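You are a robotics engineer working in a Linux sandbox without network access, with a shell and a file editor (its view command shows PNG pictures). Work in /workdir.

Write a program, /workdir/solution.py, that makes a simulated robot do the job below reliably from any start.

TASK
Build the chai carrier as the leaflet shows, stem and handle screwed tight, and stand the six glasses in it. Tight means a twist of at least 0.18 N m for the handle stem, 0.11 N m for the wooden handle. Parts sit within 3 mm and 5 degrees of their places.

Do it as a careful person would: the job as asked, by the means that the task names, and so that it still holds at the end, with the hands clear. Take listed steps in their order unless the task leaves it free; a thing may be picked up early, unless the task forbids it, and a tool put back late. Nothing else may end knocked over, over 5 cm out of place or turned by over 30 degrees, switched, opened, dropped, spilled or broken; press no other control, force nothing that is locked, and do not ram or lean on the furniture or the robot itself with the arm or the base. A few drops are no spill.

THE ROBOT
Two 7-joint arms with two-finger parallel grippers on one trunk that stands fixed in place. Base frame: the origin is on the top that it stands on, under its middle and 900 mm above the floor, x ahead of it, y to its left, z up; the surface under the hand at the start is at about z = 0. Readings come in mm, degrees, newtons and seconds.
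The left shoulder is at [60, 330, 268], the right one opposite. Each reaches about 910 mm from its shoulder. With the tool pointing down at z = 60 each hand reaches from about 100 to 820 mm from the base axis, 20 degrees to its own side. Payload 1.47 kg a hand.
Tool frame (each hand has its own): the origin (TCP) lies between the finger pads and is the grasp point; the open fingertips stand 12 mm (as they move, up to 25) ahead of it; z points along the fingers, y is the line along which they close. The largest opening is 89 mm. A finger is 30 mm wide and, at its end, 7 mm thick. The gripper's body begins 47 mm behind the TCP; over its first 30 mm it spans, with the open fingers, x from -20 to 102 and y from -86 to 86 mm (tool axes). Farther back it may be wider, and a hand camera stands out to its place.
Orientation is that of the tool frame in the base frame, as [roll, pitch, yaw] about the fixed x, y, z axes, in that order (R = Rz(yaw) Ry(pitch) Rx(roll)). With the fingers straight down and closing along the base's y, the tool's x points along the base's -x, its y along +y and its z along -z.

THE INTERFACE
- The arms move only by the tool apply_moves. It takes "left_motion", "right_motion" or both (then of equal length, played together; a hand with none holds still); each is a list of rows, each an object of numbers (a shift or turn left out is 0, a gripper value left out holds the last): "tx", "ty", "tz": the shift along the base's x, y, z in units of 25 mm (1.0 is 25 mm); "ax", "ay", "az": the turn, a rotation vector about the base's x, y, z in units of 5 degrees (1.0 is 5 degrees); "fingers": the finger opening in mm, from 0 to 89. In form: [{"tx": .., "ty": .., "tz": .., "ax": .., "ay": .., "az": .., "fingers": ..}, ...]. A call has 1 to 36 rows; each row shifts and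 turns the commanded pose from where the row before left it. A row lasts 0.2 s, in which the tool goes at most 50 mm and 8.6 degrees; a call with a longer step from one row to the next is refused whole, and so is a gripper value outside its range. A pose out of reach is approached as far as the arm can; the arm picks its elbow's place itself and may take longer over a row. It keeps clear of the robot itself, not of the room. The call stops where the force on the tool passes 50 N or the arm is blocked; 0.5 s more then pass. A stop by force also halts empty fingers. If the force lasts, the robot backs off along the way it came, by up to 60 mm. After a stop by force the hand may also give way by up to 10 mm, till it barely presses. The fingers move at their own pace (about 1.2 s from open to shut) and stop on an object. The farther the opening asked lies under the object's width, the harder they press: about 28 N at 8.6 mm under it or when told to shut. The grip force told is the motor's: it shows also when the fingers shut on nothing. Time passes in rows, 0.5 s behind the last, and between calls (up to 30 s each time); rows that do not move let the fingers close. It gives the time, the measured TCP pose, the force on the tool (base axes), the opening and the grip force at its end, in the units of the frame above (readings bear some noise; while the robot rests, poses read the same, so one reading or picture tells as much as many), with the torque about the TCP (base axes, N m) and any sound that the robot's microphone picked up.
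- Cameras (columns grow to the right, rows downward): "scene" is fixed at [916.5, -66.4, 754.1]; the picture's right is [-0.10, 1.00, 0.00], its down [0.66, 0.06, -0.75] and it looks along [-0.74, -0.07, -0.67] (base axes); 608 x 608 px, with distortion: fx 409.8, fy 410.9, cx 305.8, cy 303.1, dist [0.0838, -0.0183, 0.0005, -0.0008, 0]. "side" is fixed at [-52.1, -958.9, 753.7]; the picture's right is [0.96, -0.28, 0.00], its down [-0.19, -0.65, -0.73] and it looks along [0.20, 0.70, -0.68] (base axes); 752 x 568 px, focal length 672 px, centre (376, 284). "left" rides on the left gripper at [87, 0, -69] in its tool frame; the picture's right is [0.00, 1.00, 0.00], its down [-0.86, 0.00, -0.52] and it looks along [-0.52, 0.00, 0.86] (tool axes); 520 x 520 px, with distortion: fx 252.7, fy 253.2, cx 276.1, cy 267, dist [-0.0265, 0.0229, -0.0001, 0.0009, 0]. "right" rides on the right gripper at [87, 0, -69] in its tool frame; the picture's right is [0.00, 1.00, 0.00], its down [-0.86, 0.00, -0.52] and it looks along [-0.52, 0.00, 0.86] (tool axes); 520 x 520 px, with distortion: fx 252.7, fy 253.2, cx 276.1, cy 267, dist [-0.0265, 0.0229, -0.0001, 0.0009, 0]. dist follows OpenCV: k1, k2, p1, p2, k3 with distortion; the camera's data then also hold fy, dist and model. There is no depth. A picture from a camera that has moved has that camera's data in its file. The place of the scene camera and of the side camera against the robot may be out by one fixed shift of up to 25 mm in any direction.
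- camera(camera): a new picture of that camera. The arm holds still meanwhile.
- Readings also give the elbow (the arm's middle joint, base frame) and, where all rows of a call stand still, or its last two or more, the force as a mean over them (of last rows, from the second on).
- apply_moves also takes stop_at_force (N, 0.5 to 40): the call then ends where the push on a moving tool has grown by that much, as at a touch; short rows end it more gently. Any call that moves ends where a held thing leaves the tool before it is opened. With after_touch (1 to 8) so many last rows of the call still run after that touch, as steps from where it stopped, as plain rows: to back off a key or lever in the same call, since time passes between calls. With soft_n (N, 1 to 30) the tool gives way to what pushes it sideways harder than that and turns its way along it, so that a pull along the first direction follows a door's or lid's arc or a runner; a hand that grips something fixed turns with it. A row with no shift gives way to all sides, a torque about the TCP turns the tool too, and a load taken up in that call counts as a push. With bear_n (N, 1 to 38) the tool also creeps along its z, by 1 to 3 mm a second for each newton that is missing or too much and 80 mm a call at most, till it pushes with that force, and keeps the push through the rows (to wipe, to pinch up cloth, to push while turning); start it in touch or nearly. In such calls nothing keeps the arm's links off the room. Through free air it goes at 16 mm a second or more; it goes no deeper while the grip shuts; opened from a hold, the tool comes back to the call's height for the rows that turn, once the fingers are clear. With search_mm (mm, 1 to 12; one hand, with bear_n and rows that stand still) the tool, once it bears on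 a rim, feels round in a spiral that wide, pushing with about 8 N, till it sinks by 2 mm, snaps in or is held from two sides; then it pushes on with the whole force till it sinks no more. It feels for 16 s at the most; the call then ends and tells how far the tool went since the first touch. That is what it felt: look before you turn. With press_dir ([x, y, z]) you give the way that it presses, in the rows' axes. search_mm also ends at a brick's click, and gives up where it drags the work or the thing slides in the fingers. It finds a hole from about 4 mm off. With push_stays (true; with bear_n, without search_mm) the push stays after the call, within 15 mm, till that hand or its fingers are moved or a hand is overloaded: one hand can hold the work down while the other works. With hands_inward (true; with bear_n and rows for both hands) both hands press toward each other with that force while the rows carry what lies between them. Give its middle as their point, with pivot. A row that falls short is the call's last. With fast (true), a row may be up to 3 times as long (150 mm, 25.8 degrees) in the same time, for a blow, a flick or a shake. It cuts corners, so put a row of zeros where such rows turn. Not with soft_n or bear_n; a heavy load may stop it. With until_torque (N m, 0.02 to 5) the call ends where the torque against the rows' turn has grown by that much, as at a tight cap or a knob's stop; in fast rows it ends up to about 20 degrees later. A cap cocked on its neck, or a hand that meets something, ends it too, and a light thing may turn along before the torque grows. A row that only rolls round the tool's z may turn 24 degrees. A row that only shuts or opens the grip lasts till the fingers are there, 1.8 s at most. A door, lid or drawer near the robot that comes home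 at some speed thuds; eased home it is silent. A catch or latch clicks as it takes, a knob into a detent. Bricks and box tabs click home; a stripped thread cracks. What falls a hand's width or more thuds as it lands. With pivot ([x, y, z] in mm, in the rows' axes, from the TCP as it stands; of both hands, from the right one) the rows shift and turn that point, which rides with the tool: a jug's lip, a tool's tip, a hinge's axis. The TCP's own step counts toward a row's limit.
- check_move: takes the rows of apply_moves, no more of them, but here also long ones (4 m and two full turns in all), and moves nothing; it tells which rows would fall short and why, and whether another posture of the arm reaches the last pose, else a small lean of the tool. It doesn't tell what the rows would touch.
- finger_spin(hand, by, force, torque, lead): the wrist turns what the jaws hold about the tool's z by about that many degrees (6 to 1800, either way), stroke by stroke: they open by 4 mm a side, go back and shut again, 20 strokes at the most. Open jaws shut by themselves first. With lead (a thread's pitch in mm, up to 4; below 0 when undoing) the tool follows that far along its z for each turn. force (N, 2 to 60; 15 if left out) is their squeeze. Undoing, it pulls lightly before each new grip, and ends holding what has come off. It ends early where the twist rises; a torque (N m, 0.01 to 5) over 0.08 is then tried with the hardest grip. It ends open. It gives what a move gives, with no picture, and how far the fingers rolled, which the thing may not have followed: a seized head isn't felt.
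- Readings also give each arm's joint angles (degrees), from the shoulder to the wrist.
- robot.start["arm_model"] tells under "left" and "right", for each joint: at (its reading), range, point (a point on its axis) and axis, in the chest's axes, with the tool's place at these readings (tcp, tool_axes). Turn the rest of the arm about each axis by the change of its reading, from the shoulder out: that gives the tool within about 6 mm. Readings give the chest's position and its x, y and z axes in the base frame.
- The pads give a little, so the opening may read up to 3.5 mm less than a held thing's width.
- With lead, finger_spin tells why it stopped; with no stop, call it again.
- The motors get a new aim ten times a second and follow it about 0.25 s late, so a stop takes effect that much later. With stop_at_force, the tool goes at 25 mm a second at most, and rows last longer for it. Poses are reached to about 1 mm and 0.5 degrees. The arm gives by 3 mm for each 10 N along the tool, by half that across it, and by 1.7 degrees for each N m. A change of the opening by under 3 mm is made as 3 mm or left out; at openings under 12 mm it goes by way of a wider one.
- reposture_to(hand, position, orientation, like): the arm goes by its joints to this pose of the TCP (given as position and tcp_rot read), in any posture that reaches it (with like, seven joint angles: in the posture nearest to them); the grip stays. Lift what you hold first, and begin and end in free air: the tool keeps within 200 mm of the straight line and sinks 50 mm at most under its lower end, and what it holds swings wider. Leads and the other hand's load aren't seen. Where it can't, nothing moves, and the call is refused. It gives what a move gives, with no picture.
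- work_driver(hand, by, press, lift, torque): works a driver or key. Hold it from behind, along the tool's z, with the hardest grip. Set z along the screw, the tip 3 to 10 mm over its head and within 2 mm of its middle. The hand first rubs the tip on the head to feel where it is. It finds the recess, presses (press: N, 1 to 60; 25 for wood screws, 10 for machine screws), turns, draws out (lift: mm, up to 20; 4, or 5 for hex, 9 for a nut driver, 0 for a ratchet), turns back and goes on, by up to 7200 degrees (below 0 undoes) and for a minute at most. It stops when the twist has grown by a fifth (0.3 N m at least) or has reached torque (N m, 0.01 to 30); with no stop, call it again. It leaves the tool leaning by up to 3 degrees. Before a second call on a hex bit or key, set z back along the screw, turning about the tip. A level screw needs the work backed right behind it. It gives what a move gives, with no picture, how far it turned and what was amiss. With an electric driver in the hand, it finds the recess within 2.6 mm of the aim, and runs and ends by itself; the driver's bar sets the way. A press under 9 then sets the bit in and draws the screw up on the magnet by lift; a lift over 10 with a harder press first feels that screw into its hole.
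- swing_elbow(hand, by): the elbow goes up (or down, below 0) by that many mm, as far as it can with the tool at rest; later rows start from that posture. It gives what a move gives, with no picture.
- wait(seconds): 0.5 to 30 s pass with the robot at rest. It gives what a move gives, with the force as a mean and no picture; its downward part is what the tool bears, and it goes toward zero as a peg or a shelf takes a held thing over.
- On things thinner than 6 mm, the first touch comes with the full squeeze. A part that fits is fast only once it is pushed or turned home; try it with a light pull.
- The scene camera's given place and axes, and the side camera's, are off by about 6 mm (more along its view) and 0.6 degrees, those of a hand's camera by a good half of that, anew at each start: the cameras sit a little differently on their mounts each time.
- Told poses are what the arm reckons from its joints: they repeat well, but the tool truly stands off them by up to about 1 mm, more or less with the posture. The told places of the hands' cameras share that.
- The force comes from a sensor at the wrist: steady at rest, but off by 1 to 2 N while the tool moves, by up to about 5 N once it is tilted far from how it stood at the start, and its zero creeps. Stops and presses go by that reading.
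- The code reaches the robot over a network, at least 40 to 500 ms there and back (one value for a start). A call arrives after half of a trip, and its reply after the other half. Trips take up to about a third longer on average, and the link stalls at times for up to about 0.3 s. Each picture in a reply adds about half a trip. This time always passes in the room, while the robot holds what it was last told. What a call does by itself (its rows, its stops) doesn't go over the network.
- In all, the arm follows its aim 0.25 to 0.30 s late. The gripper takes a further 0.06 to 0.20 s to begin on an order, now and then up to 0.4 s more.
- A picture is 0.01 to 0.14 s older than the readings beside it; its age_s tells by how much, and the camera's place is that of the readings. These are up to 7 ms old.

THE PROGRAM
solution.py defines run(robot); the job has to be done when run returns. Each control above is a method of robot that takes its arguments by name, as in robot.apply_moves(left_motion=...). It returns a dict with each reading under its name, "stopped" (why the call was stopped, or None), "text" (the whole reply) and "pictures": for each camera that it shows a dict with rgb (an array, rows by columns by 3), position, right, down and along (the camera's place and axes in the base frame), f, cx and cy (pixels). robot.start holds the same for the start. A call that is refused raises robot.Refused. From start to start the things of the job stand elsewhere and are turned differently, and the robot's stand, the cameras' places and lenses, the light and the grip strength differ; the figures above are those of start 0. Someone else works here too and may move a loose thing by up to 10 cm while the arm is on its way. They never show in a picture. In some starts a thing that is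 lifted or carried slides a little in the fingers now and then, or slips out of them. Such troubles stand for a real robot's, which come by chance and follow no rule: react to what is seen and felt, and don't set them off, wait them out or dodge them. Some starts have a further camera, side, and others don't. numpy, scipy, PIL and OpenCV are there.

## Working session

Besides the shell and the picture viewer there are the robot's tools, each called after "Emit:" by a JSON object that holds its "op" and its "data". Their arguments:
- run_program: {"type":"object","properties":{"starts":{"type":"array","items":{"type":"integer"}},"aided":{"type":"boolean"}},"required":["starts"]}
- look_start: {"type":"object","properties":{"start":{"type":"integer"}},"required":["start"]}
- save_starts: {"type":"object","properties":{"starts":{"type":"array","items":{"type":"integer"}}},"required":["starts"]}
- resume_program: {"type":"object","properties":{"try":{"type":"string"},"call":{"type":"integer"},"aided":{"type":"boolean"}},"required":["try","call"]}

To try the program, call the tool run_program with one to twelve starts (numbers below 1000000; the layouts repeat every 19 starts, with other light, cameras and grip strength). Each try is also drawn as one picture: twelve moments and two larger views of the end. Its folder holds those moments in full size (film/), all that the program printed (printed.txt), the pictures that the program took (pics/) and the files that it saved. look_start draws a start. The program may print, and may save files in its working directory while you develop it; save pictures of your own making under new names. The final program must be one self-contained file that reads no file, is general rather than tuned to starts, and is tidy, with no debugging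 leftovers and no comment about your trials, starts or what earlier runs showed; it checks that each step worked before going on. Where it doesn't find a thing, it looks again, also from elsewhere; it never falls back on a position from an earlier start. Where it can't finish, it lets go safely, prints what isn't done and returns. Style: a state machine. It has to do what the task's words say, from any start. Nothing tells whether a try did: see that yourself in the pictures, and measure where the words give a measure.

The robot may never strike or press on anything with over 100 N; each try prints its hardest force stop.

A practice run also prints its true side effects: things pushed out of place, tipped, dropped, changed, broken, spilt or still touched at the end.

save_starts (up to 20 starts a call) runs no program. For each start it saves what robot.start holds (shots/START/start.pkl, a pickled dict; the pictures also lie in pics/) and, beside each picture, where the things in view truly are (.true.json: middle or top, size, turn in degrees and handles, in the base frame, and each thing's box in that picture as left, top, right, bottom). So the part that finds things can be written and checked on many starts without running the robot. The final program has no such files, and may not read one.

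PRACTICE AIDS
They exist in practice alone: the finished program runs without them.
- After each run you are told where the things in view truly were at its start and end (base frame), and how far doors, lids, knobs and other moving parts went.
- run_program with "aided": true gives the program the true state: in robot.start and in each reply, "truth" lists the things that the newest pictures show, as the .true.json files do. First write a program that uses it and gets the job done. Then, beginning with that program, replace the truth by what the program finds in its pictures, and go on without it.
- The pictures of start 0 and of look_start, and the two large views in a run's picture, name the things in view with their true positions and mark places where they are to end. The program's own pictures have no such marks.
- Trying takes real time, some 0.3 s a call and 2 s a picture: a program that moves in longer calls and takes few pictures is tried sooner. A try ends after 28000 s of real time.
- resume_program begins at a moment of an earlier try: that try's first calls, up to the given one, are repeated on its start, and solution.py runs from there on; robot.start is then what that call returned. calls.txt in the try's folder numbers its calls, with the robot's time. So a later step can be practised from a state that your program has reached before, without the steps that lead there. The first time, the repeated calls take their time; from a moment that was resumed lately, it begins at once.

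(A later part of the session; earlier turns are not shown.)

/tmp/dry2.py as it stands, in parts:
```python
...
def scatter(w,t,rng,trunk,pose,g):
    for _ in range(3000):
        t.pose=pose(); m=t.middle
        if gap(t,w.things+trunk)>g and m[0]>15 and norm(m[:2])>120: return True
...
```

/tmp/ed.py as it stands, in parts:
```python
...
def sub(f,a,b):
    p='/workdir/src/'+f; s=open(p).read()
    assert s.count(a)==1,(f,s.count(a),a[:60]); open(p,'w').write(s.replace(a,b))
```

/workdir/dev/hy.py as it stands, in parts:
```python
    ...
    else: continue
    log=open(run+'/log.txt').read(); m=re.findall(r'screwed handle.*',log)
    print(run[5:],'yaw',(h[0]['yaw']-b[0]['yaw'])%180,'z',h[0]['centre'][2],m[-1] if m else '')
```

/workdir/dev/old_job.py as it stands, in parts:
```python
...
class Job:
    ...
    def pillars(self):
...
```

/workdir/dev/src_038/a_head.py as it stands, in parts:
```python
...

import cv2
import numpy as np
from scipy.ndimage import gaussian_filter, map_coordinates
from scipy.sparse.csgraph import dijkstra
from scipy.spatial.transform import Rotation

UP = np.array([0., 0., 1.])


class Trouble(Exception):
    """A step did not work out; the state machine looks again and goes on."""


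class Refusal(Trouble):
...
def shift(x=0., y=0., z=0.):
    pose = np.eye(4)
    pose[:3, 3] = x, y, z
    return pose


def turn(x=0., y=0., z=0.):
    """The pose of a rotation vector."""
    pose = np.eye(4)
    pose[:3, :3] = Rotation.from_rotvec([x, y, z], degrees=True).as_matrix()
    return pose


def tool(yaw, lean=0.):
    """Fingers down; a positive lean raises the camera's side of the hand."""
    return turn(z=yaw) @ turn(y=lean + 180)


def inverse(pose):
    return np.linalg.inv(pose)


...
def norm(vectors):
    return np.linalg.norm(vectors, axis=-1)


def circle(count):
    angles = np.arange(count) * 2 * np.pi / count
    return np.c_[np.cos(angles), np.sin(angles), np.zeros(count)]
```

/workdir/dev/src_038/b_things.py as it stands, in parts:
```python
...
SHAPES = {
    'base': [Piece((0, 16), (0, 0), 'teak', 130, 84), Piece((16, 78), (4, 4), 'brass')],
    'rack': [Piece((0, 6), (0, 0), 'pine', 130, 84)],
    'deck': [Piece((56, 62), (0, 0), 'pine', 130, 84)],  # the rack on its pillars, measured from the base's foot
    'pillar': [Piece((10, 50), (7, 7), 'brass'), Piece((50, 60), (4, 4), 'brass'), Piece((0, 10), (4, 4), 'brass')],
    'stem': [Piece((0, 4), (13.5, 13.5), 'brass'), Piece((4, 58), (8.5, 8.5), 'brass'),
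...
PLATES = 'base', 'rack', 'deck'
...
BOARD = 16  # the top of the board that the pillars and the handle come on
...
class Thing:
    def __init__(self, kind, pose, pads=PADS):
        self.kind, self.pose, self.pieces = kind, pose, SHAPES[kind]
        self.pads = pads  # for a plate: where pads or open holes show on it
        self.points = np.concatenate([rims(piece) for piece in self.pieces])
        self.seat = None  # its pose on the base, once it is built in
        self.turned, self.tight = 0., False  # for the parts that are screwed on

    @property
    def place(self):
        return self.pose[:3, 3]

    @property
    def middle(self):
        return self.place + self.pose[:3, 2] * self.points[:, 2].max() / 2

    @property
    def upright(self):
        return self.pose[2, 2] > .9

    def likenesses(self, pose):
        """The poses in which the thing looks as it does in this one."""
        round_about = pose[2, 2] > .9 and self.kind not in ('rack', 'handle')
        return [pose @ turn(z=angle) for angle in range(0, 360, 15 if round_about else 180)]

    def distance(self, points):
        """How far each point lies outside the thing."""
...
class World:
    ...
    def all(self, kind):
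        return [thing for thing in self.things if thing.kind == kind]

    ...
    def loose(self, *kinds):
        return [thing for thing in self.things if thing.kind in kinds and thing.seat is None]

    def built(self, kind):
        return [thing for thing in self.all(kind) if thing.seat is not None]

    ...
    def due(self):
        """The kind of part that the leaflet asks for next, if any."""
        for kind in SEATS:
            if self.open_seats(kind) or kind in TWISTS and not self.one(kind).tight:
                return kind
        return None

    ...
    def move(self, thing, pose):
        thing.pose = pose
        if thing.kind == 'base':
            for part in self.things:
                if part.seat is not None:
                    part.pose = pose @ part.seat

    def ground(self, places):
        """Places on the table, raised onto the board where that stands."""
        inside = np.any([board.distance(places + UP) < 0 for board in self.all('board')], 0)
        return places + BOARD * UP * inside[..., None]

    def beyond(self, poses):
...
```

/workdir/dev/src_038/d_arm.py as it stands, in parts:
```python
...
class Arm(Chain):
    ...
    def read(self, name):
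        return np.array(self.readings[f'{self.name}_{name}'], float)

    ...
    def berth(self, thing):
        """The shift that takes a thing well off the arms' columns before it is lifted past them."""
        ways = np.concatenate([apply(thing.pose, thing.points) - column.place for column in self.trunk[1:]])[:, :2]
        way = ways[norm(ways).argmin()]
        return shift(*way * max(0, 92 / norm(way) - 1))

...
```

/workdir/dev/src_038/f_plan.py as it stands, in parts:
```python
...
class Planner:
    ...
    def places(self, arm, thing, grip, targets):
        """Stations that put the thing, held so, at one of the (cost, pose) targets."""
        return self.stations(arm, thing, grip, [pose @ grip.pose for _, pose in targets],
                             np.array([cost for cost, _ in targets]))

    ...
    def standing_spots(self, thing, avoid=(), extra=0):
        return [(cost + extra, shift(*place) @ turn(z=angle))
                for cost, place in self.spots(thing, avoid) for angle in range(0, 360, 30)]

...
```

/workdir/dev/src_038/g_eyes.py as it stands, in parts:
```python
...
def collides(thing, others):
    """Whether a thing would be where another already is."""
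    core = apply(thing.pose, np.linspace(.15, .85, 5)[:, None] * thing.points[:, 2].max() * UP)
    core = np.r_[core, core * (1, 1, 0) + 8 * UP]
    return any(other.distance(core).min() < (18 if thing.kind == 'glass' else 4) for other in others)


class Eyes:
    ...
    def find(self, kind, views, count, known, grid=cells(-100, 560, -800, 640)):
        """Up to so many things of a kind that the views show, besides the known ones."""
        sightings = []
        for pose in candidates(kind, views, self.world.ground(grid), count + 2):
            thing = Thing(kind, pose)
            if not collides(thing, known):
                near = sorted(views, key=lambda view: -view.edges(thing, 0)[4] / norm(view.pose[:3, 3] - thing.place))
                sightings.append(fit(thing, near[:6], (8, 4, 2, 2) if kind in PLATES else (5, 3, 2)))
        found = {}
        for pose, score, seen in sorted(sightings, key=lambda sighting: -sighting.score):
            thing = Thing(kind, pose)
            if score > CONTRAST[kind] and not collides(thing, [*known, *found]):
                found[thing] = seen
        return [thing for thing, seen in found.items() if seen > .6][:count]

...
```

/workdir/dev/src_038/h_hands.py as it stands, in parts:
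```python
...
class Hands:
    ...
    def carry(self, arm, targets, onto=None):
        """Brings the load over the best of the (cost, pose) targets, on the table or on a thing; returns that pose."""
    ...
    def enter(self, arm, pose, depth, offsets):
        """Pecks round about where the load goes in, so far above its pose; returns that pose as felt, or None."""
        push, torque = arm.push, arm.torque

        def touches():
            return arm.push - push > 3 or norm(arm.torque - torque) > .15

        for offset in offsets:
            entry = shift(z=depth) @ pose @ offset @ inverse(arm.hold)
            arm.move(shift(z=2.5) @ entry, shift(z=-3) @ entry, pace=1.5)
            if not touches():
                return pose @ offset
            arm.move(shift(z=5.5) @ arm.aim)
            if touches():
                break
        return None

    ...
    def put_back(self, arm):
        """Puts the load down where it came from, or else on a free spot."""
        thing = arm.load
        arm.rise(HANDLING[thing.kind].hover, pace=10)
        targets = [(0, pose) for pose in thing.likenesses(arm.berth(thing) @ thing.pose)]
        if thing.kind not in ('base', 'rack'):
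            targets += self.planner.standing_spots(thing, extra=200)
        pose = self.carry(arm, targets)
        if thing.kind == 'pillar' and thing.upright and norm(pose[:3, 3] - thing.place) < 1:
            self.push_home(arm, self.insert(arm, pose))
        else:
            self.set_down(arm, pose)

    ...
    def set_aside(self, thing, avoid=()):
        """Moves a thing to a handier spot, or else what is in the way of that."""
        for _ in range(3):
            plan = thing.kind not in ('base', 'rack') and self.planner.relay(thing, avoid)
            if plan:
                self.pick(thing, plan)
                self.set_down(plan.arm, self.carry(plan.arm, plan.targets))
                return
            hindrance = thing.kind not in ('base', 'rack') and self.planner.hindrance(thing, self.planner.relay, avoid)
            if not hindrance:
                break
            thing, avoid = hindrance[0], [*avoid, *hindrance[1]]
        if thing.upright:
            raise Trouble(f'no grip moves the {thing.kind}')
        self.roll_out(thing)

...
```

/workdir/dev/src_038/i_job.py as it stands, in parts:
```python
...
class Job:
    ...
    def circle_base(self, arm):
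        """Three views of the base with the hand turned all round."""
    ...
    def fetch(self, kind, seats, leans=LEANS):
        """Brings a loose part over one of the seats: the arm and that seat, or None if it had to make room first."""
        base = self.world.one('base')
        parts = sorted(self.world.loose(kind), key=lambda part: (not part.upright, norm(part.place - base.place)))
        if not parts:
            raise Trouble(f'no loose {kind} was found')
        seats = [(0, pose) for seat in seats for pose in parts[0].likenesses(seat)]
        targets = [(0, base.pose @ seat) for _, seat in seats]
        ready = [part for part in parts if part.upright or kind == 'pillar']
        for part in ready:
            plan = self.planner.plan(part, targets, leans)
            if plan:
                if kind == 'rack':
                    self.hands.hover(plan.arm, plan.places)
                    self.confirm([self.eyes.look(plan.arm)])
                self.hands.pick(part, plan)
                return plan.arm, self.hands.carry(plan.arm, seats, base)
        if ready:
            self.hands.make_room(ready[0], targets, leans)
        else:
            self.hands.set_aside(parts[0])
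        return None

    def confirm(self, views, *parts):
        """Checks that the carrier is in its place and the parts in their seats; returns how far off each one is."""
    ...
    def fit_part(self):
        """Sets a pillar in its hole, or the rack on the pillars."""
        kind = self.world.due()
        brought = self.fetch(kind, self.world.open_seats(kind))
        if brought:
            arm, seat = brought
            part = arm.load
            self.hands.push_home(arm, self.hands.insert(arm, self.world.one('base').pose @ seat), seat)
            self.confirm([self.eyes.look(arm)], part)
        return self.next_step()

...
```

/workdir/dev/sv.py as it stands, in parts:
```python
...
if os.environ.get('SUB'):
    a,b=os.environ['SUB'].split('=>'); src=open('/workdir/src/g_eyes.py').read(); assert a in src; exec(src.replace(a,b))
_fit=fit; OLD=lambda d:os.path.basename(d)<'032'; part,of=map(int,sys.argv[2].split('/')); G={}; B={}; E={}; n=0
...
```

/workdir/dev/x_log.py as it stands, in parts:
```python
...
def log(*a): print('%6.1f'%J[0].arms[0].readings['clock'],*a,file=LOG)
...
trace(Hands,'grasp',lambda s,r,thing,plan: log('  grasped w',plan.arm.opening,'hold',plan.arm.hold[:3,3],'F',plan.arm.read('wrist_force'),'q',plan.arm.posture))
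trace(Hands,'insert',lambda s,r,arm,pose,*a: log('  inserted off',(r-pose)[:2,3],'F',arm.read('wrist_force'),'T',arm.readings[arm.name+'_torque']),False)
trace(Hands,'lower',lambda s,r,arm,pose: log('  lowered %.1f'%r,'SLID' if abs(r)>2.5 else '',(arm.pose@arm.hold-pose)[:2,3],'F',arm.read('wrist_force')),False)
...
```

```bash
cd /workdir; awk '$1>309 && $1<436' runs/039_start405/moves.txt | cut -c1-125 | awk 'NR<5 || NR%2==0' | head -50; cat > solution.py <<'E'
def run(robot):
    s = robot.start
    print({k: s[k] for k in s if k.startswith('right_')})
    r = robot.camera(camera='right')
    print([t for t in r['truth'] if 'pillar' in t['name'] or 'base' in t['name']])
    robot.camera(camera='scene')
E
```

```text
 309.4 reposture_to right 0 {} [ 187.8 -226.2  179.4] w 13.7 F [-0.1  0.3 -1.3] T [-0.06, 0.01, 0.02] q [ 39.9 -49.9   0.4 16
 312.4 apply_moves right 4 {} [ 193.8 -232.8  112.6] w 13.7 F [-0.3  0.2 -1.1] T [-0.04, -0.02, 0.02] q [ 38.5 -43.6  -0.8 17
 314.8 apply_moves right 8 {'stop_at_force': 3} [ 193.4 -232.9   72.5] w 13.7 F [-0.2  0.4 -1. ] T [-0.06, -0.01, 0.02] q [ 3
 317.0 apply_moves right 7 {'stop_at_force': 3} [ 194.2 -232.5   64.3] w 13.7 F [-0.6  0.3 -0.2] T [-0.04, -0.02, 0.02] q [ 3
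 321.3 apply_moves right 11 {} [ 187.5 -226.1   64.3] w 13.7 F [-2.7 -1.5  8.7] T [-0.19, 0.11, 0.02] q [ 39.7 -33.5   0.1 17
 324.6 apply_moves right 5 {} [ 186.3 -227.1   64.5] w 13.7 F [-2.7 -1.9  9.4] T [-0.2, 0.11, 0.01] q [ 39.6 -33.9   0.1 175.
 327.6 apply_moves right 5 {} [ 187.5 -227.1   64.2] w 13.7 F [-2.4 -0.5  8.4] T [-0.1, 0.11, 0.01] q [ 39.4 -33.9   0.  175.
 330.6 apply_moves right 5 {} [ 188.4 -226.2   63.8] w 13.7 F [-2.8 -1.4  9. ] T [-0.2, 0.11, 0.01] q [ 39.4 -33.2   0.1 174.
 333.7 apply_moves right 5 {} [ 188.9 -224.8   62. ] w 13.7 F [0.6 2.9 1.9] T [0.07, -0.07, 0.02] q [ 39.5 -33.2   0.1 175.1 
 336.7 apply_moves right 5 {} [ 187.2 -225.1   64.1] w 13.7 F [-2.3 -0.4  8.3] T [-0.08, 0.12, 0.02] q [ 39.7 -33.5   0.3 174
 339.8 apply_moves right 5 {} [ 185.5 -225.9   64. ] w 13.7 F [-2.7 -2.3  9.6] T [-0.18, 0.14, 0.03] q [ 39.7 -33.9   0.5 175
 343.0 apply_moves right 6 {} [ 185.3 -228.2   64.2] w 13.7 F [-2.8 -1.5  9.3] T [-0.18, 0.1, 0.02] q [ 39.4 -34.4   0.4 175.
 346.2 apply_moves right 5 {} [ 186.6 -228.3   64.2] w 13.7 F [-3.6 -0.9 12. ] T [-0.14, 0.16, 0.01] q [ 39.1 -34.2   0.2 175
 349.2 apply_moves right 5 {} [ 188.  -228.1   64. ] w 13.7 F [-1.5 -2.7 11.4] T [-0.23, 0.02, 0.02] q [ 39.  -33.9   0.4 175
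 352.2 apply_moves right 5 {} [ 189.1 -227.5   63.9] w 13.7 F [-3.6 -0.9 11.8] T [-0.14, 0.12, 0.0] q [ 38.9 -33.4   0.3 174.
 355.4 apply_moves right 5 {} [ 189.9 -226.    63.9] w 13.7 F [-3.2 -0.6 11.4] T [-0.13, 0.14, 0.01] q [ 38.9 -32.9   0.3 174
 358.4 apply_moves right 5 {} [ 190.2 -224.5   61.6] w 13.7 F [0.2 3.  2.8] T [0.08, -0.01, 0.01] q [ 39.1 -32.6   0.4 174.9 
 361.6 apply_moves right 5 {} [ 189.7 -224.2   61.5] w 13.7 F [1.1 2.6 2. ] T [0.02, -0.06, 0.03] q [ 39.2 -32.5   0.6 174.9 
 364.8 apply_moves right 5 {} [ 188.8 -223.4   61.7] w 13.7 F [ 3.  -0.4  3.4] T [-0.09, -0.14, 0.03] q [ 39.4 -32.7   1.  17
 367.9 apply_moves right 5 {} [ 186.6 -223.4   63.9] w 13.7 F [-3.1 -1.  11.6] T [-0.11, 0.14, 0.04] q [ 39.5 -33.1   0.9 174
 370.9 apply_moves right 5 {} [ 185.7 -223.7   63.6] w 13.7 F [-2.7 -2.1 11.4] T [-0.19, 0.14, 0.04] q [ 39.6 -33.5   1.1 174
 373.9 apply_moves right 5 {} [ 185.4 -224.8   63.8] w 13.7 F [-2.2 -0.3 10.9] T [-0.05, 0.12, 0.02] q [ 39.4 -34.    0.9 175
 377.0 apply_moves right 5 {} [ 185.8 -226.    63.9] w 13.7 F [-0.9 -2.3 10.9] T [-0.17, 0.04, 0.03] q [ 39.2 -34.1   1.1 175
 380.2 apply_moves right 5 {} [ 183.8 -227.5  105. ] w 13.7 F [-0.6  0.5 -1. ] T [-0.06, -0.05, 0.03] q [ 39.2 -43.6   1.  17
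 383.8 apply_moves right 7 {'stop_at_force': 3} [ 192.8 -233.4   70.5] w 13.7 F [-0.2  0.4 -0.7] T [-0.06, -0.03, 0.02] q [ 3
 387.0 apply_moves right 1 {} [ 193.1 -233.2   66.7] w 13.7 F [-0.1  0.3 -1.2] T [-0.04, 0.01, 0.01] q [ 37.3 -34.5   0.  174
 391.0 apply_moves right 1 {} [ 187.5 -226.    66.1] w 13.7 F [-0.2  0.3 -1. ] T [-0.06, -0.01, 0.01] q [ 39.  -34.5   1.5 17
 394.1 apply_moves right 1 {} [ 186.1 -227.3   65.8] w 13.7 F [-0.1  0.4 -1.1] T [-0.05, 0.01, 0.02] q [ 39.  -35.    1.6 175
 397.4 apply_moves right 1 {} [ 187.5 -227.6   66. ] w 13.7 F [-0.2  0.3 -1.1] T [-0.05, -0.01, 0.01] q [ 38.7 -34.8   1.5 17
 400.5 apply_moves right 1 {} [ 188.6 -226.5   65.4] w 13.7 F [-0.2  0.2 -0.9] T [-0.05, 0.0, 0.01] q [ 38.7 -34.1   1.6 174.
 403.8 apply_moves right 1 {} [ 188.  -225.2   66. ] w 13.7 F [ 0.   0.2 -1.1] T [-0.04, 0.02, 0.01] q [ 38.9 -34.1   1.7 174
 406.9 apply_moves right 1 {} [ 187.  -225.2   65.2] w 13.7 F [ 0.1  0.3 -0.8] T [-0.05, 0.03, 0.0] q [ 39.  -34.1   1.9 175.
 410.0 apply_moves right 1 {} [ 186.1 -225.7   65.6] w 13.7 F [ 0.   0.5 -0.9] T [-0.08, 0.02, 0.02] q [ 39.1 -34.6   2.  175
 413.2 apply_moves right 1 {} [ 185.1 -227.3   65.1] w 13.7 F [-0.2  0.5 -1.1] T [-0.09, -0.01, 0.02] q [ 38.9 -35.2   1.9 17
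 416.2 apply_moves right 1 {} [ 186.1 -227.8   65.6] w 13.7 F [-0.1  0.3 -1.3] T [-0.06, 0.02, 0.02] q [ 38.7 -35.    1.8 175
 419.4 apply_moves right 1 {} [ 187.7 -228.    65.3] w 13.7 F [-0.2  0.1 -1.1] T [-0.03, -0.01, 0.0] q [ 38.4 -34.6   1.7 175
 422.4 apply_moves right 1 {} [ 188.2 -227.3   65.3] w 13.7 F [-0.3  0.1 -1. ] T [-0.04, -0.02, 0.02] q [ 38.4 -34.3   1.8 17
 425.6 apply_moves right 1 {} [ 189.6 -226.2   65. ] w 13.7 F [ 0.   0.5 -1. ] T [-0.09, 0.02, 0.02] q [ 38.4 -33.8   1.8 174
 428.6 apply_moves right 1 {} [ 189.1 -225.5   64.9] w 13.7 F [-0.1  0.3 -1.1] T [-0.06, 0.01, 0.01] q [ 38.5 -33.6   2.  174
 432.1 apply_moves right 3 {} [ 190.3 -223.    53.9] w 13.7 F [2.3 1.2 4.5] T [0.02, -0.12, 0.01] q [ 38.6 -30.5   2.2 175.3 
```

Emit:
{"op": "resume_program", "data": {"try": "038_start405", "call": 279, "aided": true}}

```text
start 405: the program ran to its end; ended at 493 s after 2 calls; force stops 0; side effects: cc pillar3 is still touched; picture: runs/040_start405/film.png
truly, at the start (base frame, mm): carrier base middle [264.0, -110.0, 39.0], turned -92.0 degrees; glass rack middle [239.0, -436.0, 23.0], turned -107.0 degrees; brass pillar middle [427.0, -281.0, 36.0], turned 89.0 degrees; brass pillar middle [426.0, -321.0, 36.0], turned 89.0 degrees; brass pillar middle [426.0, -361.0, 36.0], turned 89.0 degrees; brass pillar middle [425.0, -401.0, 36.0], turned 89.0 degrees; chai glass middle [131.0, 163.0, 43.0], turned -2.0 degrees; chai glass middle [308.0, 261.0, 43.0], turned 82.0 degrees; chai glass middle [416.0, 57.0, 43.0], turned -105.0 degrees; chai glass middle [334.0, 124.0, 43.0], turned 3.0 degrees; chai glass middle [121.0, 59.0, 43.0], turned -168.0 degrees; chai glass middle [416.0, 244.0, 43.0], turned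 175.0 degrees; handle stem middle [423.0, 322.0, 13.0], turned 24.0 degrees; wooden handle middle [424.0, -453.0, 32.0], turned -1.0 degrees; leaflet middle [607.0, 44.0, 133.0], turned -89.0 degrees; watering can middle [650.0, -320.0, 105.0], turned 160.0 degrees
truly, at the end (base frame, mm): carrier base middle [264.0, -110.0, 39.0], turned -92.0 degrees; glass rack middle [239.0, -436.0, 23.0], turned -107.0 degrees; brass pillar middle [332.0, -230.0, 36.0], turned 97.0 degrees; brass pillar middle [340.0, 5.0, 36.0], turned 131.0 degrees; brass pillar middle [196.0, 11.0, 36.0], turned 159.0 degrees; brass pillar middle [186.0, -221.0, 35.0], turned -73.0 degrees; chai glass middle [131.0, 163.0, 43.0], turned -2.0 degrees; chai glass middle [308.0, 261.0, 43.0], turned 82.0 degrees; chai glass middle [416.0, 57.0, 43.0], turned -105.0 degrees; chai glass middle [334.0, 124.0, 43.0], turned 3.0 degrees; chai glass middle [121.0, 59.0, 43.0], turned -168.0 degrees; chai glass middle [416.0, 244.0, 43.0], turned 175.0 degrees; handle stem middle [230.0, 121.0, 45.0], turned -68.0 degrees; wooden handle middle [424.0, -453.0, 32.0], turned 0.0 degrees; plate rest middle [239.0, -436.0, 10.0], turned -107.0 degrees; parts board middle [425.0, -371.0, 12.0], turned -90.0 degrees
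truly, parts that move: spray bottle trigger turns from 0 (shut) to 20 (open) degrees: -0 at the start, -0 to -0 on the way, -0 at the end
{'right_position': [184.9, -221.9, 51.6], 'right_tcp_rot': [-179.6, 15.5, 42.5], 'right_wrist_force': [-3.7, 0.4, 9.2], 'right_torque': [-0.15, 0.19, -0.01], 'right_gripper_width': 13.7, 'right_finger_force': 22.1, 'right_joint angles': [38.5, -29.8, 3.2, 175.4, 2.0, 49.9, -3.0], 'right_elbow': [-20.0, -390.1, 547.9]}
[{'name': 'carrier base', 'centre': [264.0, -110.0, 39.0], 'size': [260.0, 168.0, 78.0], 'yaw': -92.0, 'tilt': 0, 'foot_top_z': [0.0, 78.0]}, {'name': 'brass pillar', 'centre': [332.0, -230.0, 36.0], 'size': [14.0, 14.0, 60.0], 'yaw': 97.0, 'tilt': 0, 'foot_top_z': [6.0, 66.0]}, {'name': 'brass pillar', 'centre': [340.0, 5.0, 36.0], 'size': [14.0, 14.0, 60.0], 'yaw': 131.0, 'tilt': 0, 'foot_top_z': [6.0, 66.0]}, {'name': 'brass pillar', 'centre': [196.0, 11.0, 36.0], 'size': [14.0, 14.0, 60.0], 'yaw': 159.0, 'tilt': 0, 'foot_top_z': [6.0, 66.0]}, {'name': 'brass pillar', 'centre': [186.0, -221.0, 35.0], 'size': [14.0, 14.0, 60.0], 'yaw': -73.0, 'tilt': 48, 'foot_top_z': [7.0, 62.0]}]
```

```bash
cd /workdir; grep -h "EVENT" runs/0[23]*/log.txt | grep "left the" | awk '{print $3}' | sort | uniq -c; grep -h "TROUBLE" runs/0[23]*/log.txt | cut -c8-90 | sed 's/row [0-9]* (.* hand)//' | sort | uniq -c | sort -rn | head -24; cat > dev/pecks.py <<'E'
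# pecks.py RUNGLOB: height and force of every peck
import glob,re,sys,numpy as np
out={}
for run in sorted(sum([glob.glob('runs/'+g) for g in sys.argv[1:]],[])):
    M=[]
    for l in open(run+'/moves.txt'):
        m=re.match(r'\s*([\d.]+) (\w+) (\w+) (\d+) (\{.*?\}) \[(.*?)\] w ([\d.]+) F \[(.*?)\] T \[(.*?)\]',l)
        M.append((float(m[1]),m[2],int(m[4]),m[5],np.array(m[6].split(),float),float(m[7]),np.array(m[8].split(),float),np.array(eval(m[9]))))
    L=open(run+'/log.txt').read().split('\n'); low=None
    for l in L:
        if 'lowered' in l: low=float(l.split()[0])
        if low and ('inserted' in l or 'PECKS None' in l):
            t=float(l.split()[0]); S=[m for m in M if low-.01<=m[0]<=t+.01]; z0=S[0][4][2]; f=S[1]
            kind={14:'pillar',42:'rack',24:'stem' if z0<165 else 'handle'}[min((14,24,42),key=lambda w:abs(w-f[5]))]
            P=[m for m in S[2:] if m[2]>=4]
            for i,m in enumerate(P): out.setdefault(kind,[]).append((m[4][2]-z0,m[6][2]-f[6][2],np.linalg.norm(m[7]-f[7]),np.linalg.norm((m[6]-f[6])[:2]),i==len(P)-1 and 'inserted' in l))
            low=None
import matplotlib; matplotlib.use('Agg'); import matplotlib.pyplot as plt
fig,ax=plt.subplots(2,4,figsize=(16,8))
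for i,(k,v) in enumerate(out.items()):
    v=np.array(v); ax[0,i].scatter(v[:,0],v[:,1],c=v[:,4],s=8,cmap='coolwarm'); ax[0,i].set_title(k+' dz / dF'); ax[0,i].grid()
    ax[1,i].scatter(v[:,2],v[:,1],c=v[:,4],s=8,cmap='coolwarm'); ax[1,i].set_title('dT / dF'); ax[1,i].grid()
plt.savefig('/tmp/pecks.png',dpi=90)
E
python dev/pecks.py '035_*' '036_*' '039_*' '031_*' '032_*' '033_*' 2>&1 | tail -3
```

```text
     22 apply_moves
      1 reposture_to
     24 TROUBLE in grasp : the pillar is not where it was
     19 TROUBLE in stand_glass : injected drop
     14 TROUBLE in start_thread : the carrier is not where it was
     13 TROUBLE in set_aside : no grip moves the handle
     11 TROUBLE in fit_pillar : the pillar does not show in its seat
     10 TROUBLE in roll_out : no finger reaches the pillar
      9 TROUBLE in survey : the left hand cannot get there
      9 TROUBLE in grasp : the fingers have no proper grip on the glass
      8 TROUBLE in grasp : stopped in : the force on the tool changed by 
      6 TROUBLE in set_aside : stopped in : the held thing left the tool; 
      5 TROUBLE in roll_out : no finger reaches the glass
      5 TROUBLE in insert : the handle does not go in
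      5 TROUBLE in grasp : the glass is not where it was
      5 TROUBLE in fit_part : stopped in : the held thing left the tool; 
      4 TROUBLE in survey : the robot refuses every way for the right arm
      4 TROUBLE in start_thread : injected drop
      4 TROUBLE in stand_glass : stopped in : the held thing left the too
      4 TROUBLE in put_back : the right hand cannot get there
      4 TROUBLE in grasp : the left hand cannot get there
      3 TROUBLE in stand_glass : the carrier is not where it was
      3 TROUBLE in set_aside : no grip moves the glass
      3 TROUBLE in lower : the rack met something on its way down
      3 TROUBLE in insert : the rack does not go in
      3 TROUBLE in grasp : the fingers have no proper grip on the handle
    for l in open(run+'/moves.txt'):
             ~~~~^^^^^^^^^^^^^^^^^^
FileNotFoundError: [Errno 2] No such file or directory: 'runs/032_start0/moves.txt'
```

```bash
cd /workdir; python dev/pecks.py '035_*' '036_*' '039_*' '031_*' 2>&1 | tail -3; grep -h "EVENT" runs/0[23]*/log.txt | grep "left the" | sed 's/.*EVENT//; s/the held thing left the tool; the commanded pose is now the measured one//' | cut -c1-100
```

```text
    import matplotlib; matplotlib.use('Agg'); import matplotlib.pyplot as plt
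    ^^^^^^^^^^^^^^^^^
ModuleNotFoundError: No module named 'matplotlib'
 apply_moves stopped in row 4 (right hand):  [] [ 429.7 -419.6  178.9]
 apply_moves stopped in row 5 (right hand):  [] [405.3 235.  213.7]
 apply_moves stopped in row 5 (left hand):  [] [ 236.2 -120.   155.8]
 apply_moves stopped in row 5 (right hand):  ['heard: thud'] [397.6 263.1 235. ]
 apply_moves stopped in row 5 (left hand):  [] [110.6 136.8 234.4]
 apply_moves stopped in row 4 (left hand):  [] [ 430.2 -180.4  177.7]
 apply_moves stopped in row 6 (right hand):  [] [294.4 185.9 193. ]
 apply_moves stopped in row 4 (left hand):  [] [298.9 311.6 150.6]
 apply_moves stopped in row 4 (right hand):  [] [ 428.3 -501.3  172.7]
 apply_moves stopped in row 5 (left hand):  [] [283.2 119.5 170.3]
 apply_moves stopped in row 4 (right hand):  [] [215.  152.5 200.6]
 apply_moves stopped in row 5 (left hand):  [] [ 141.6 -105.    50. ]
 apply_moves stopped in row 6 (right hand):  ['heard: thud'] [ 428.2 -350.6  228.3]
 reposture_to stopped (left hand):  ['heard: thud'] [280.3 263.1 214.2]
 apply_moves stopped in row 4 (right hand):  [] [ 378.4 -551.6  179.3]
 apply_moves stopped in row 4 (left hand):  [] [264.7  49.  155.6]
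 apply_moves stopped in row 5 (right hand):  [] [370.2 220.  219.4]
 apply_moves stopped in row 4 (right hand):  [] [ 430.8 -451.9  168.1]
 apply_moves stopped in row 5 (left hand):  [] [245.3 285.9 220.1]
 apply_moves stopped in row 4 (right hand):  [] [ 429.1 -499.3  179.4]
 apply_moves stopped in row 4 (right hand):  [] [ 224.7 -536.7  169.9]
 apply_moves stopped in row 5 (left hand):  [] [178.3 127.5 197.8]
 apply_moves stopped in row 4 (right hand):  [] [ 378.  -429.5  179.5]
```

View /tmp/pecks.png

```text
The path /tmp/pecks.png does not exist. Please provide a valid path.
```

```bash
cd /workdir; python - <<'E'
s=open('dev/pecks.py').read()
s=s[:s.index('import matplotlib')]+'''
import cv2
im=np.full((800,1600,3),255,np.uint8)
def panel(x0,y0,xs,ys,cs,xr,yr,title,xstep):
    f=lambda x,y:(int(x0+20+(x-xr[0])/(xr[1]-xr[0])*370),int(y0+380-(y-yr[0])/(yr[1]-yr[0])*360))
    for x in np.arange(xr[0],xr[1],xstep): cv2.line(im,f(x,yr[0]),f(x,yr[1]),(220,)*3); cv2.putText(im,'%g'%round(x,2),f(x,yr[0]-.7),0,.35,(0,0,0))
    for y in range(yr[0],yr[1],2): cv2.line(im,f(xr[0],y),f(xr[1],y),(220,)*3); cv2.putText(im,'%d'%y,(x0,f(0,y)[1]),0,.35,(0,0,0))
    for x,y,c in zip(xs,ys,cs): cv2.circle(im,f(np.clip(x,*xr),np.clip(y,*yr)),2,(0,0,255) if c else (255,0,0),-1)
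    cv2.putText(im,title,(x0+150,y0+15),0,.5,(0,0,0))
for i,(k,v) in enumerate(out.items()):
    v=np.array(v); panel(400*i,0,v[:,0],v[:,1],v[:,4],(-6,3),(-2,18),k+' dz/dF',1); panel(400*i,400,v[:,2],v[:,1],v[:,4],(0,.8),(-2,18),'dT/dF',.1)
cv2.imwrite('/tmp/pecks.png',im)
'''
open('dev/pecks.py','w').write(s)
E
python dev/pecks.py '035_*' '036_*' '039_*' '031_*' 2>&1 | tail -3
```

```text
(no output)
```

View /tmp/pecks.png

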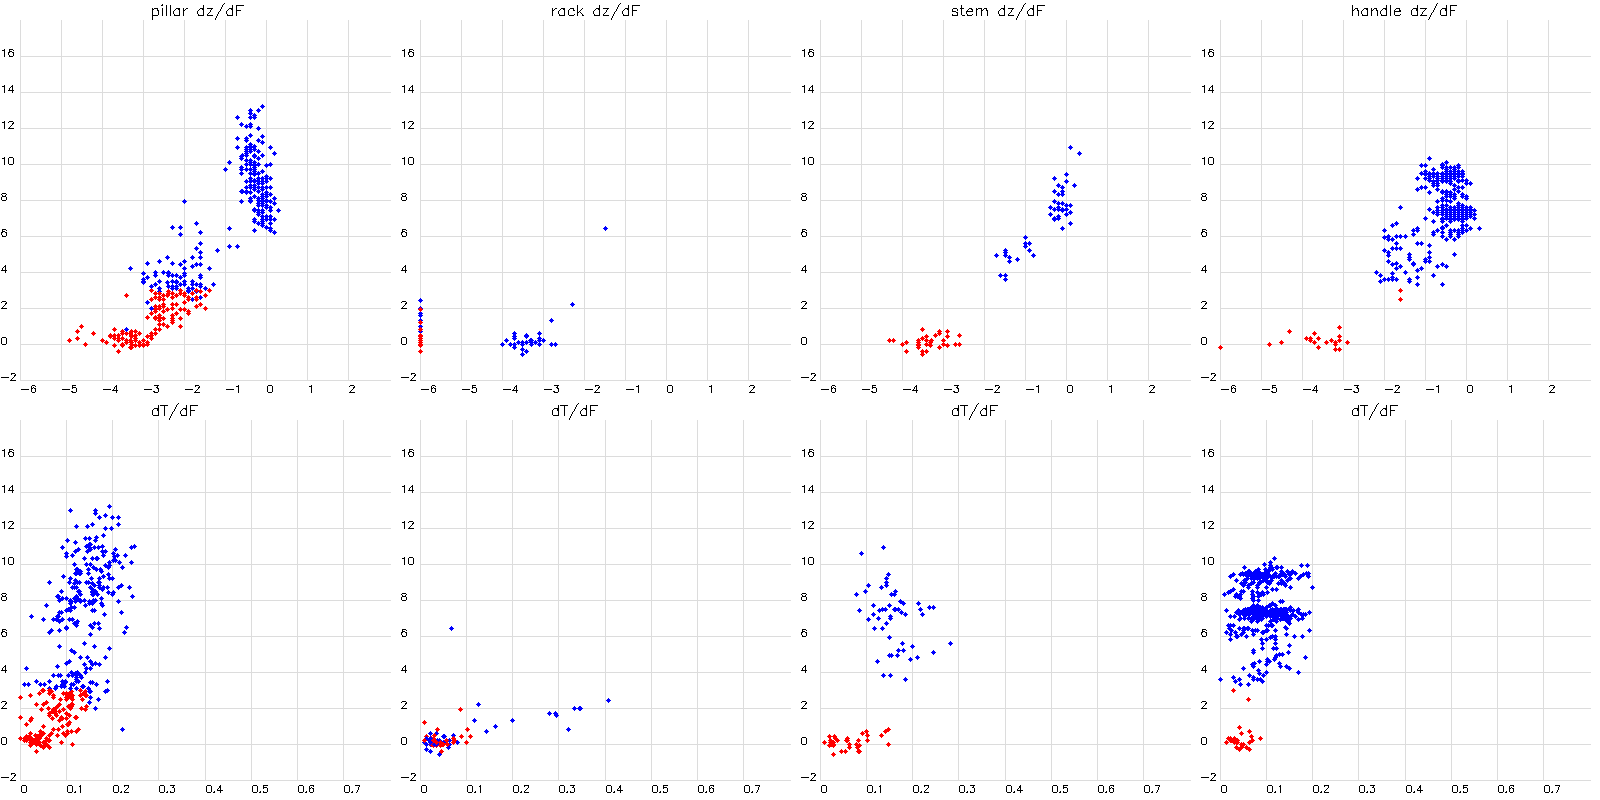

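```bash
cd /workdir; python - <<'E'
s=open('dev/pecks.py').read()
s=s[:s.index('import cv2')].replace("            low=None\n","""            if 'inserted' in l:
                for m in P[:-1]:
                    d=(P[-1][4]-m[4])[:2]; F=(m[6]-f[6]); dz=m[4][2]-z0
                    if np.linalg.norm(d)>.6 and kind!='rack': A.setdefault((kind,'sunk' if dz<-1.2 else 'half' if dz<-.8 else 'flat'),[]).append((np.degrees(np.arccos(d@F[:2]/np.linalg.norm(d)/(1e-9+np.linalg.norm(F[:2])))),np.linalg.norm(F[:2]),np.linalg.norm(d)))
            low=None
""").replace("out={}","out={}; A={}")
s+='''
for k,v in sorted(A.items()):
    v=np.array(v); print(k,len(v),'angle',np.percentile(v[:,0],[25,50,75,90]).round(),'side F',np.percentile(v[:,1],[10,50,90]).round(1),'dist',np.percentile(v[:,2],[10,50,90]).round(1))
'''
open('dev/pecks2.py','w').write(s)
E
python dev/pecks2.py '035_*' '036_*' '039_*' '031_*'
```

```text
('handle', 'flat') 63 angle [ 46.  71. 102. 123.] side F [2.  3.2 3.6] dist [1.8 3.  4.8]
('handle', 'half') 22 angle [ 22.  35.  78. 115.] side F [1.9 3.1 4.7] dist [1.  2.2 5.3]
('handle', 'sunk') 27 angle [15. 28. 41. 72.] side F [1.1 2.1 3. ] dist [0.8 1.4 3.8]
('pillar', 'flat') 104 angle [ 59.  96. 138. 159.] side F [1.8 2.6 3.4] dist [1.9 2.8 5. ]
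('pillar', 'half') 4 angle [13. 22. 44. 77.] side F [2.2 3.2 5.4] dist [1.3 1.7 2. ]
('pillar', 'sunk') 49 angle [15. 29. 49. 77.] side F [2.1 2.6 4.3] dist [0.7 0.9 1.4]
('stem', 'flat') 20 angle [ 45.  59.  79. 112.] side F [1.1 2.1 2.6] dist [1.5 2.6 3.2]
('stem', 'half') 6 angle [11. 31. 47. 66.] side F [2.1 2.2 2.5] dist [0.9 1.6 1.9]
('stem', 'sunk') 10 angle [25. 60. 68. 79.] side F [1.5 2.  2.7] dist [0.9 1.2 1.7]
```

```bash
cd /workdir; python - <<'E'
exec(open('/tmp/ed.py').read())
# give way on the bevel
sub('h_hands.py', '''        push, torque = arm.push, arm.torque

        def touches():
            return arm.push - push > 3 or norm(arm.torque - torque) > .15

        for offset in offsets:
            entry = shift(z=depth) @ pose @ offset @ inverse(arm.hold)
            arm.move(shift(z=2.5) @ entry, shift(z=-3) @ entry, pace=1.5)
            if not touches():
                return pose @ offset
            arm.move(shift(z=5.5) @ arm.aim)
''', '''        force, torque = arm.force, arm.torque

        def touches():
            return arm.push - force[2] > 3 or norm(arm.torque - torque) > .15

        for offset in offsets:
            entry = shift(z=depth) @ pose @ offset @ inverse(arm.hold)
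            arm.move(shift(z=2.5) @ entry, shift(z=-3) @ entry, pace=1.5)
            for _ in range(4):  # a load that has sunk a little is on a bevel, which pushes it the right way
                aside = (arm.force - force)[:2]
                if touches() and (arm.pose - entry)[2, 3] < -1.1 and norm(aside) > 1:
                    arm.move(shift(*.6 * aside / norm(aside)) @ arm.aim)
            if not touches():
                return shift(z=3 - depth) @ arm.aim @ arm.hold
            arm.move(shift(z=5.5) @ arm.aim)
''')
sub('d_arm.py', '''    @property
    def push(self):
        """The upward force on the tool."""
        return self.read('wrist_force')[2]
''', '''    @property
    def force(self):
        return self.read('wrist_force')

    @property
    def push(self):
        """The upward force on the tool."""
        return self.force[2]
''')
# put back only once at the old place
sub('h_hands.py', '''        targets = [(0, pose) for pose in thing.likenesses(arm.berth(thing) @ thing.pose)]
        if thing.kind not in ('base', 'rack'):
            targets += self.planner.standing_spots(thing, extra=200)
        pose = self.carry(arm, targets)
''', '''        targets = [] if thing.kind in PLATES else self.planner.standing_spots(thing, extra=200)
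        if not (targets and thing.taken_back):
            targets += [(0, pose) for pose in thing.likenesses(arm.berth(thing) @ thing.pose)]
        thing.taken_back = True
        pose = self.carry(arm, targets)
''')
sub('h_hands.py', '"""Puts the load down where it came from, or else on a free spot."""', '"""Puts the load down where it came from or, if that has failed, on a free spot."""')
sub('b_things.py', '''        self.turned, self.tight = 0., False  # for the parts that are screwed on
''', '''        self.turned, self.tight = 0., False  # for the parts that are screwed on
        self.taken_back = False  # whether a hand has tried to put it back
''')
# either end of a lying pillar
sub('b_things.py', '''        return [pose @ turn(z=angle) for angle in range(0, 360, 15 if round_about else 180)]
''', '''        ends = [pose, pose @ shift(z=60) @ turn(x=180)] if self.kind == 'pillar' and not round_about else [pose]
        return [end @ turn(z=angle) for end in ends for angle in range(0, 360, 15 if round_about else 180)]
''')
# things on top of flat things
sub('b_things.py', '''    def ground(self, places):
        """Places on the table, raised onto the board where that stands."""
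        inside = np.any([board.distance(places + UP) < 0 for board in self.all('board')], 0)
        return places + BOARD * UP * inside[..., None]
''', '''    def ground(self, places, kind):
        """Places on the table, raised onto the flat things that stand there and that this kind would show on."""
        heights = np.zeros(places.shape[:-1])
        for flat in self.things:
            (_, thickness), _, material = flat.pieces[0][:3] if flat.kind in FLATS else ((0, 0), 0, None)
''')
E
python - <<'E'
exec(open('/tmp/ed.py').read())
sub('b_things.py', '''        for flat in self.things:
            (_, thickness), _, material = flat.pieces[0][:3] if flat.kind in FLATS else ((0, 0), 0, None)
''', '''        for flat in self.all('board') + self.all('base') + self.all('rack'):
            slab = flat.pieces[0]
            if slab.material != SHAPES[kind][0].material:
                top = flat.place[2] + slab.heights[-1]
                heights = np.maximum(heights, top * (flat.distance(places + (top - 1) * UP) < 0))
        return places + heights[..., None] * UP
''')
sub('g_eyes.py', "self.world.ground(grid)", "self.world.ground(grid, kind)")
sub('g_eyes.py', '''    core = np.r_[core, core * (1, 1, 0) + 8 * UP]
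''', '''    if thing.upright:
        core = np.r_[core, core * (1, 1, 0) + 8 * UP]
''')
sub('i_job.py', '''        parts = sorted(self.world.loose(kind), key=lambda part: (not part.upright, norm(part.place - base.place)))
''', '''        parts = sorted(self.world.loose(kind),
                       key=lambda part: (part.middle[2] < BOARD and not part.upright, norm(part.place - base.place)))
''')
sub('i_job.py', '''        """Sets a pillar in its hole, or the rack on the pillars."""
        kind = self.world.due()
''', '''        """Sets a pillar in its hole, or the rack on the pillars once they show upright from all round."""
        kind = self.world.due()
        if kind == 'rack':
            self.confirm(self.circle_base(self.arms[0]), *self.world.built('pillar'))
''')
E
grep -n "stances\|ground" src/*.py | cut -c1-150; ls dev; sed -n 1,40p dev/off.py
```

```text
src/b_things.py:139:    def ground(self, places, kind):
src/d_arm.py:70:        The last is what is left over after the distances that the robot insists on. Partner is the other arm's posture.
src/g_eyes.py:15:def stances(kind):
src/g_eyes.py:40:def candidates(kind, views, ground, count):
src/g_eyes.py:51:    for number, (stance, heights, turns) in enumerate(stances(kind)):
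src/g_eyes.py:52:        grid = ground * (1, 1, number > 0)
src/g_eyes.py:86:        for pose in candidates(kind, views, self.world.ground(grid, kind), count + 2):
base.py
body.py
c1.py
c2.py
c3.py
c4.py
c5.py
c6.py
cam.py
dry.py
e1.py
e10.py
e11.py
e12.py
e13.py
e14.py
e15.py
e2.py
e3.py
e4.py
e5.py
e6.py
e7.py
e8.py
e9.py
f2.py
f3.py
feas.py
fit0.py
g1.py
gl.py
gl2.py
hy.py
k1.py
k2.py
k3.py
k4.py
kin.py
layouts.py
log.sh
meas.py
meas2.py
off.py
old_job.py
ov.py
pecks.py
pecks2.py
sheet.py
show.py
src_023
src_031
src_035
src_036
src_038
sv.py
tip.py
tiph.py
tr.sh
v1.py
v10.py
v11.py
v12.py
v13.py
v14.py
v15.py
v2.py
v3.py
v4.py
v5.py
v6.py
v7.py
v8.py
v9.py
why.py
x_drop.py
x_fall.py
x_hd.py
x_log.py
x_oracle.py
x_rep.py
x_res.py
x_short.py
x_time.py
x_truth.py
# offline harness: loads the source parts and makes views from saved pictures
import glob,pickle,time,sys,os
exec(''.join(open(f).read() for f in sorted(glob.glob('/workdir/src/*.py'))))
np.set_printoptions(precision=1,suppress=True,linewidth=190)
KINDS={'carrier base':'base','glass rack':'rack','brass pillar':'pillar','chai glass':'glass','handle stem':'stem','wooden handle':'handle'}
HALF={'base':39,'rack':3,'pillar':30,'glass':42.5,'handle':16,'stem':45}
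def true_pose(t):
    k=KINDS[t['name']]; c=np.array(t['centre'],float)
    if t['tilt']>60 and k in('stem','pillar','glass'): return lying(k,c,t['yaw'])
    if k=='handle': return shift(*c)@turn(z=t['yaw']+90)@shift(z=-16)
    return shift(*c)@turn(z=t['yaw'])@shift(z=-HALF[k])
class FakeArm:
    def __init__(s,n): s.name=n; s.mount=np.eye(4); s.load=None
def mkview(p,arms):
    a=arms[p['arm']]; a.pose=p['tool']; a.opening=p['w']; a.load=p['load'] and Thing(p['load'],np.eye(4)); a.hold=p['hold']
    v=View(p,a); v.p=p; v.truth=[Thing(KINDS[t['name']],true_pose(t)) for t in p['truth'] or [] if t['name'] in KINDS]; return v
def load(d,pat='p*.pkl'):
    out=[]
    for f in sorted(glob.glob(d+'/'+pat)):
        p=pickle.load(open(f,'rb')); p['tag']=os.path.basename(f)[5:-4]; p['file']=f; out.append(p)
    return out
def draw(v,things,img=None,s=2,held=False,col=(255,0,255)):
    im=cv2.resize(v.p['rgb'] if img is None else np.dstack([(img*255).astype(np.uint8)]*3),None,fx=s,fy=s,interpolation=cv2.INTER_CUBIC)
    for t in things:
        for q in v.edges(t,0,held)[1]:
            x,y=np.round((q+.5)*s-.5).astype(int); im[y:y+1+(s>2),x:x+1+(s>2)]=col
    return im
def save(ims,n=3,f='/tmp/m.png'):
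    ims=list(ims)
    while len(ims)%n: ims.append(np.zeros_like(ims[0]))
    cv2.imwrite(f,np.vstack([np.hstack(ims[i:i+n]) for i in range(0,len(ims),n)])[:,:,::-1])
class Stub: pass
def rebuild(f,start=None):
    """World, arms and planner as they were at a logged picture."""
    p=pickle.load(open(glob.glob('/workdir/runs/'+f+'*.pkl')[0],'rb')); w=World()
    for k,pose,seat in p['world']:
        t=Thing(k,pose); t.seat=seat; t.tight=True; w.things.append(t)
    w.edge=max(t.place[0] for t in w.all('board'))+25
    return (w,)+stubs(w)+(p,)
def stubs(w,s=0):
```

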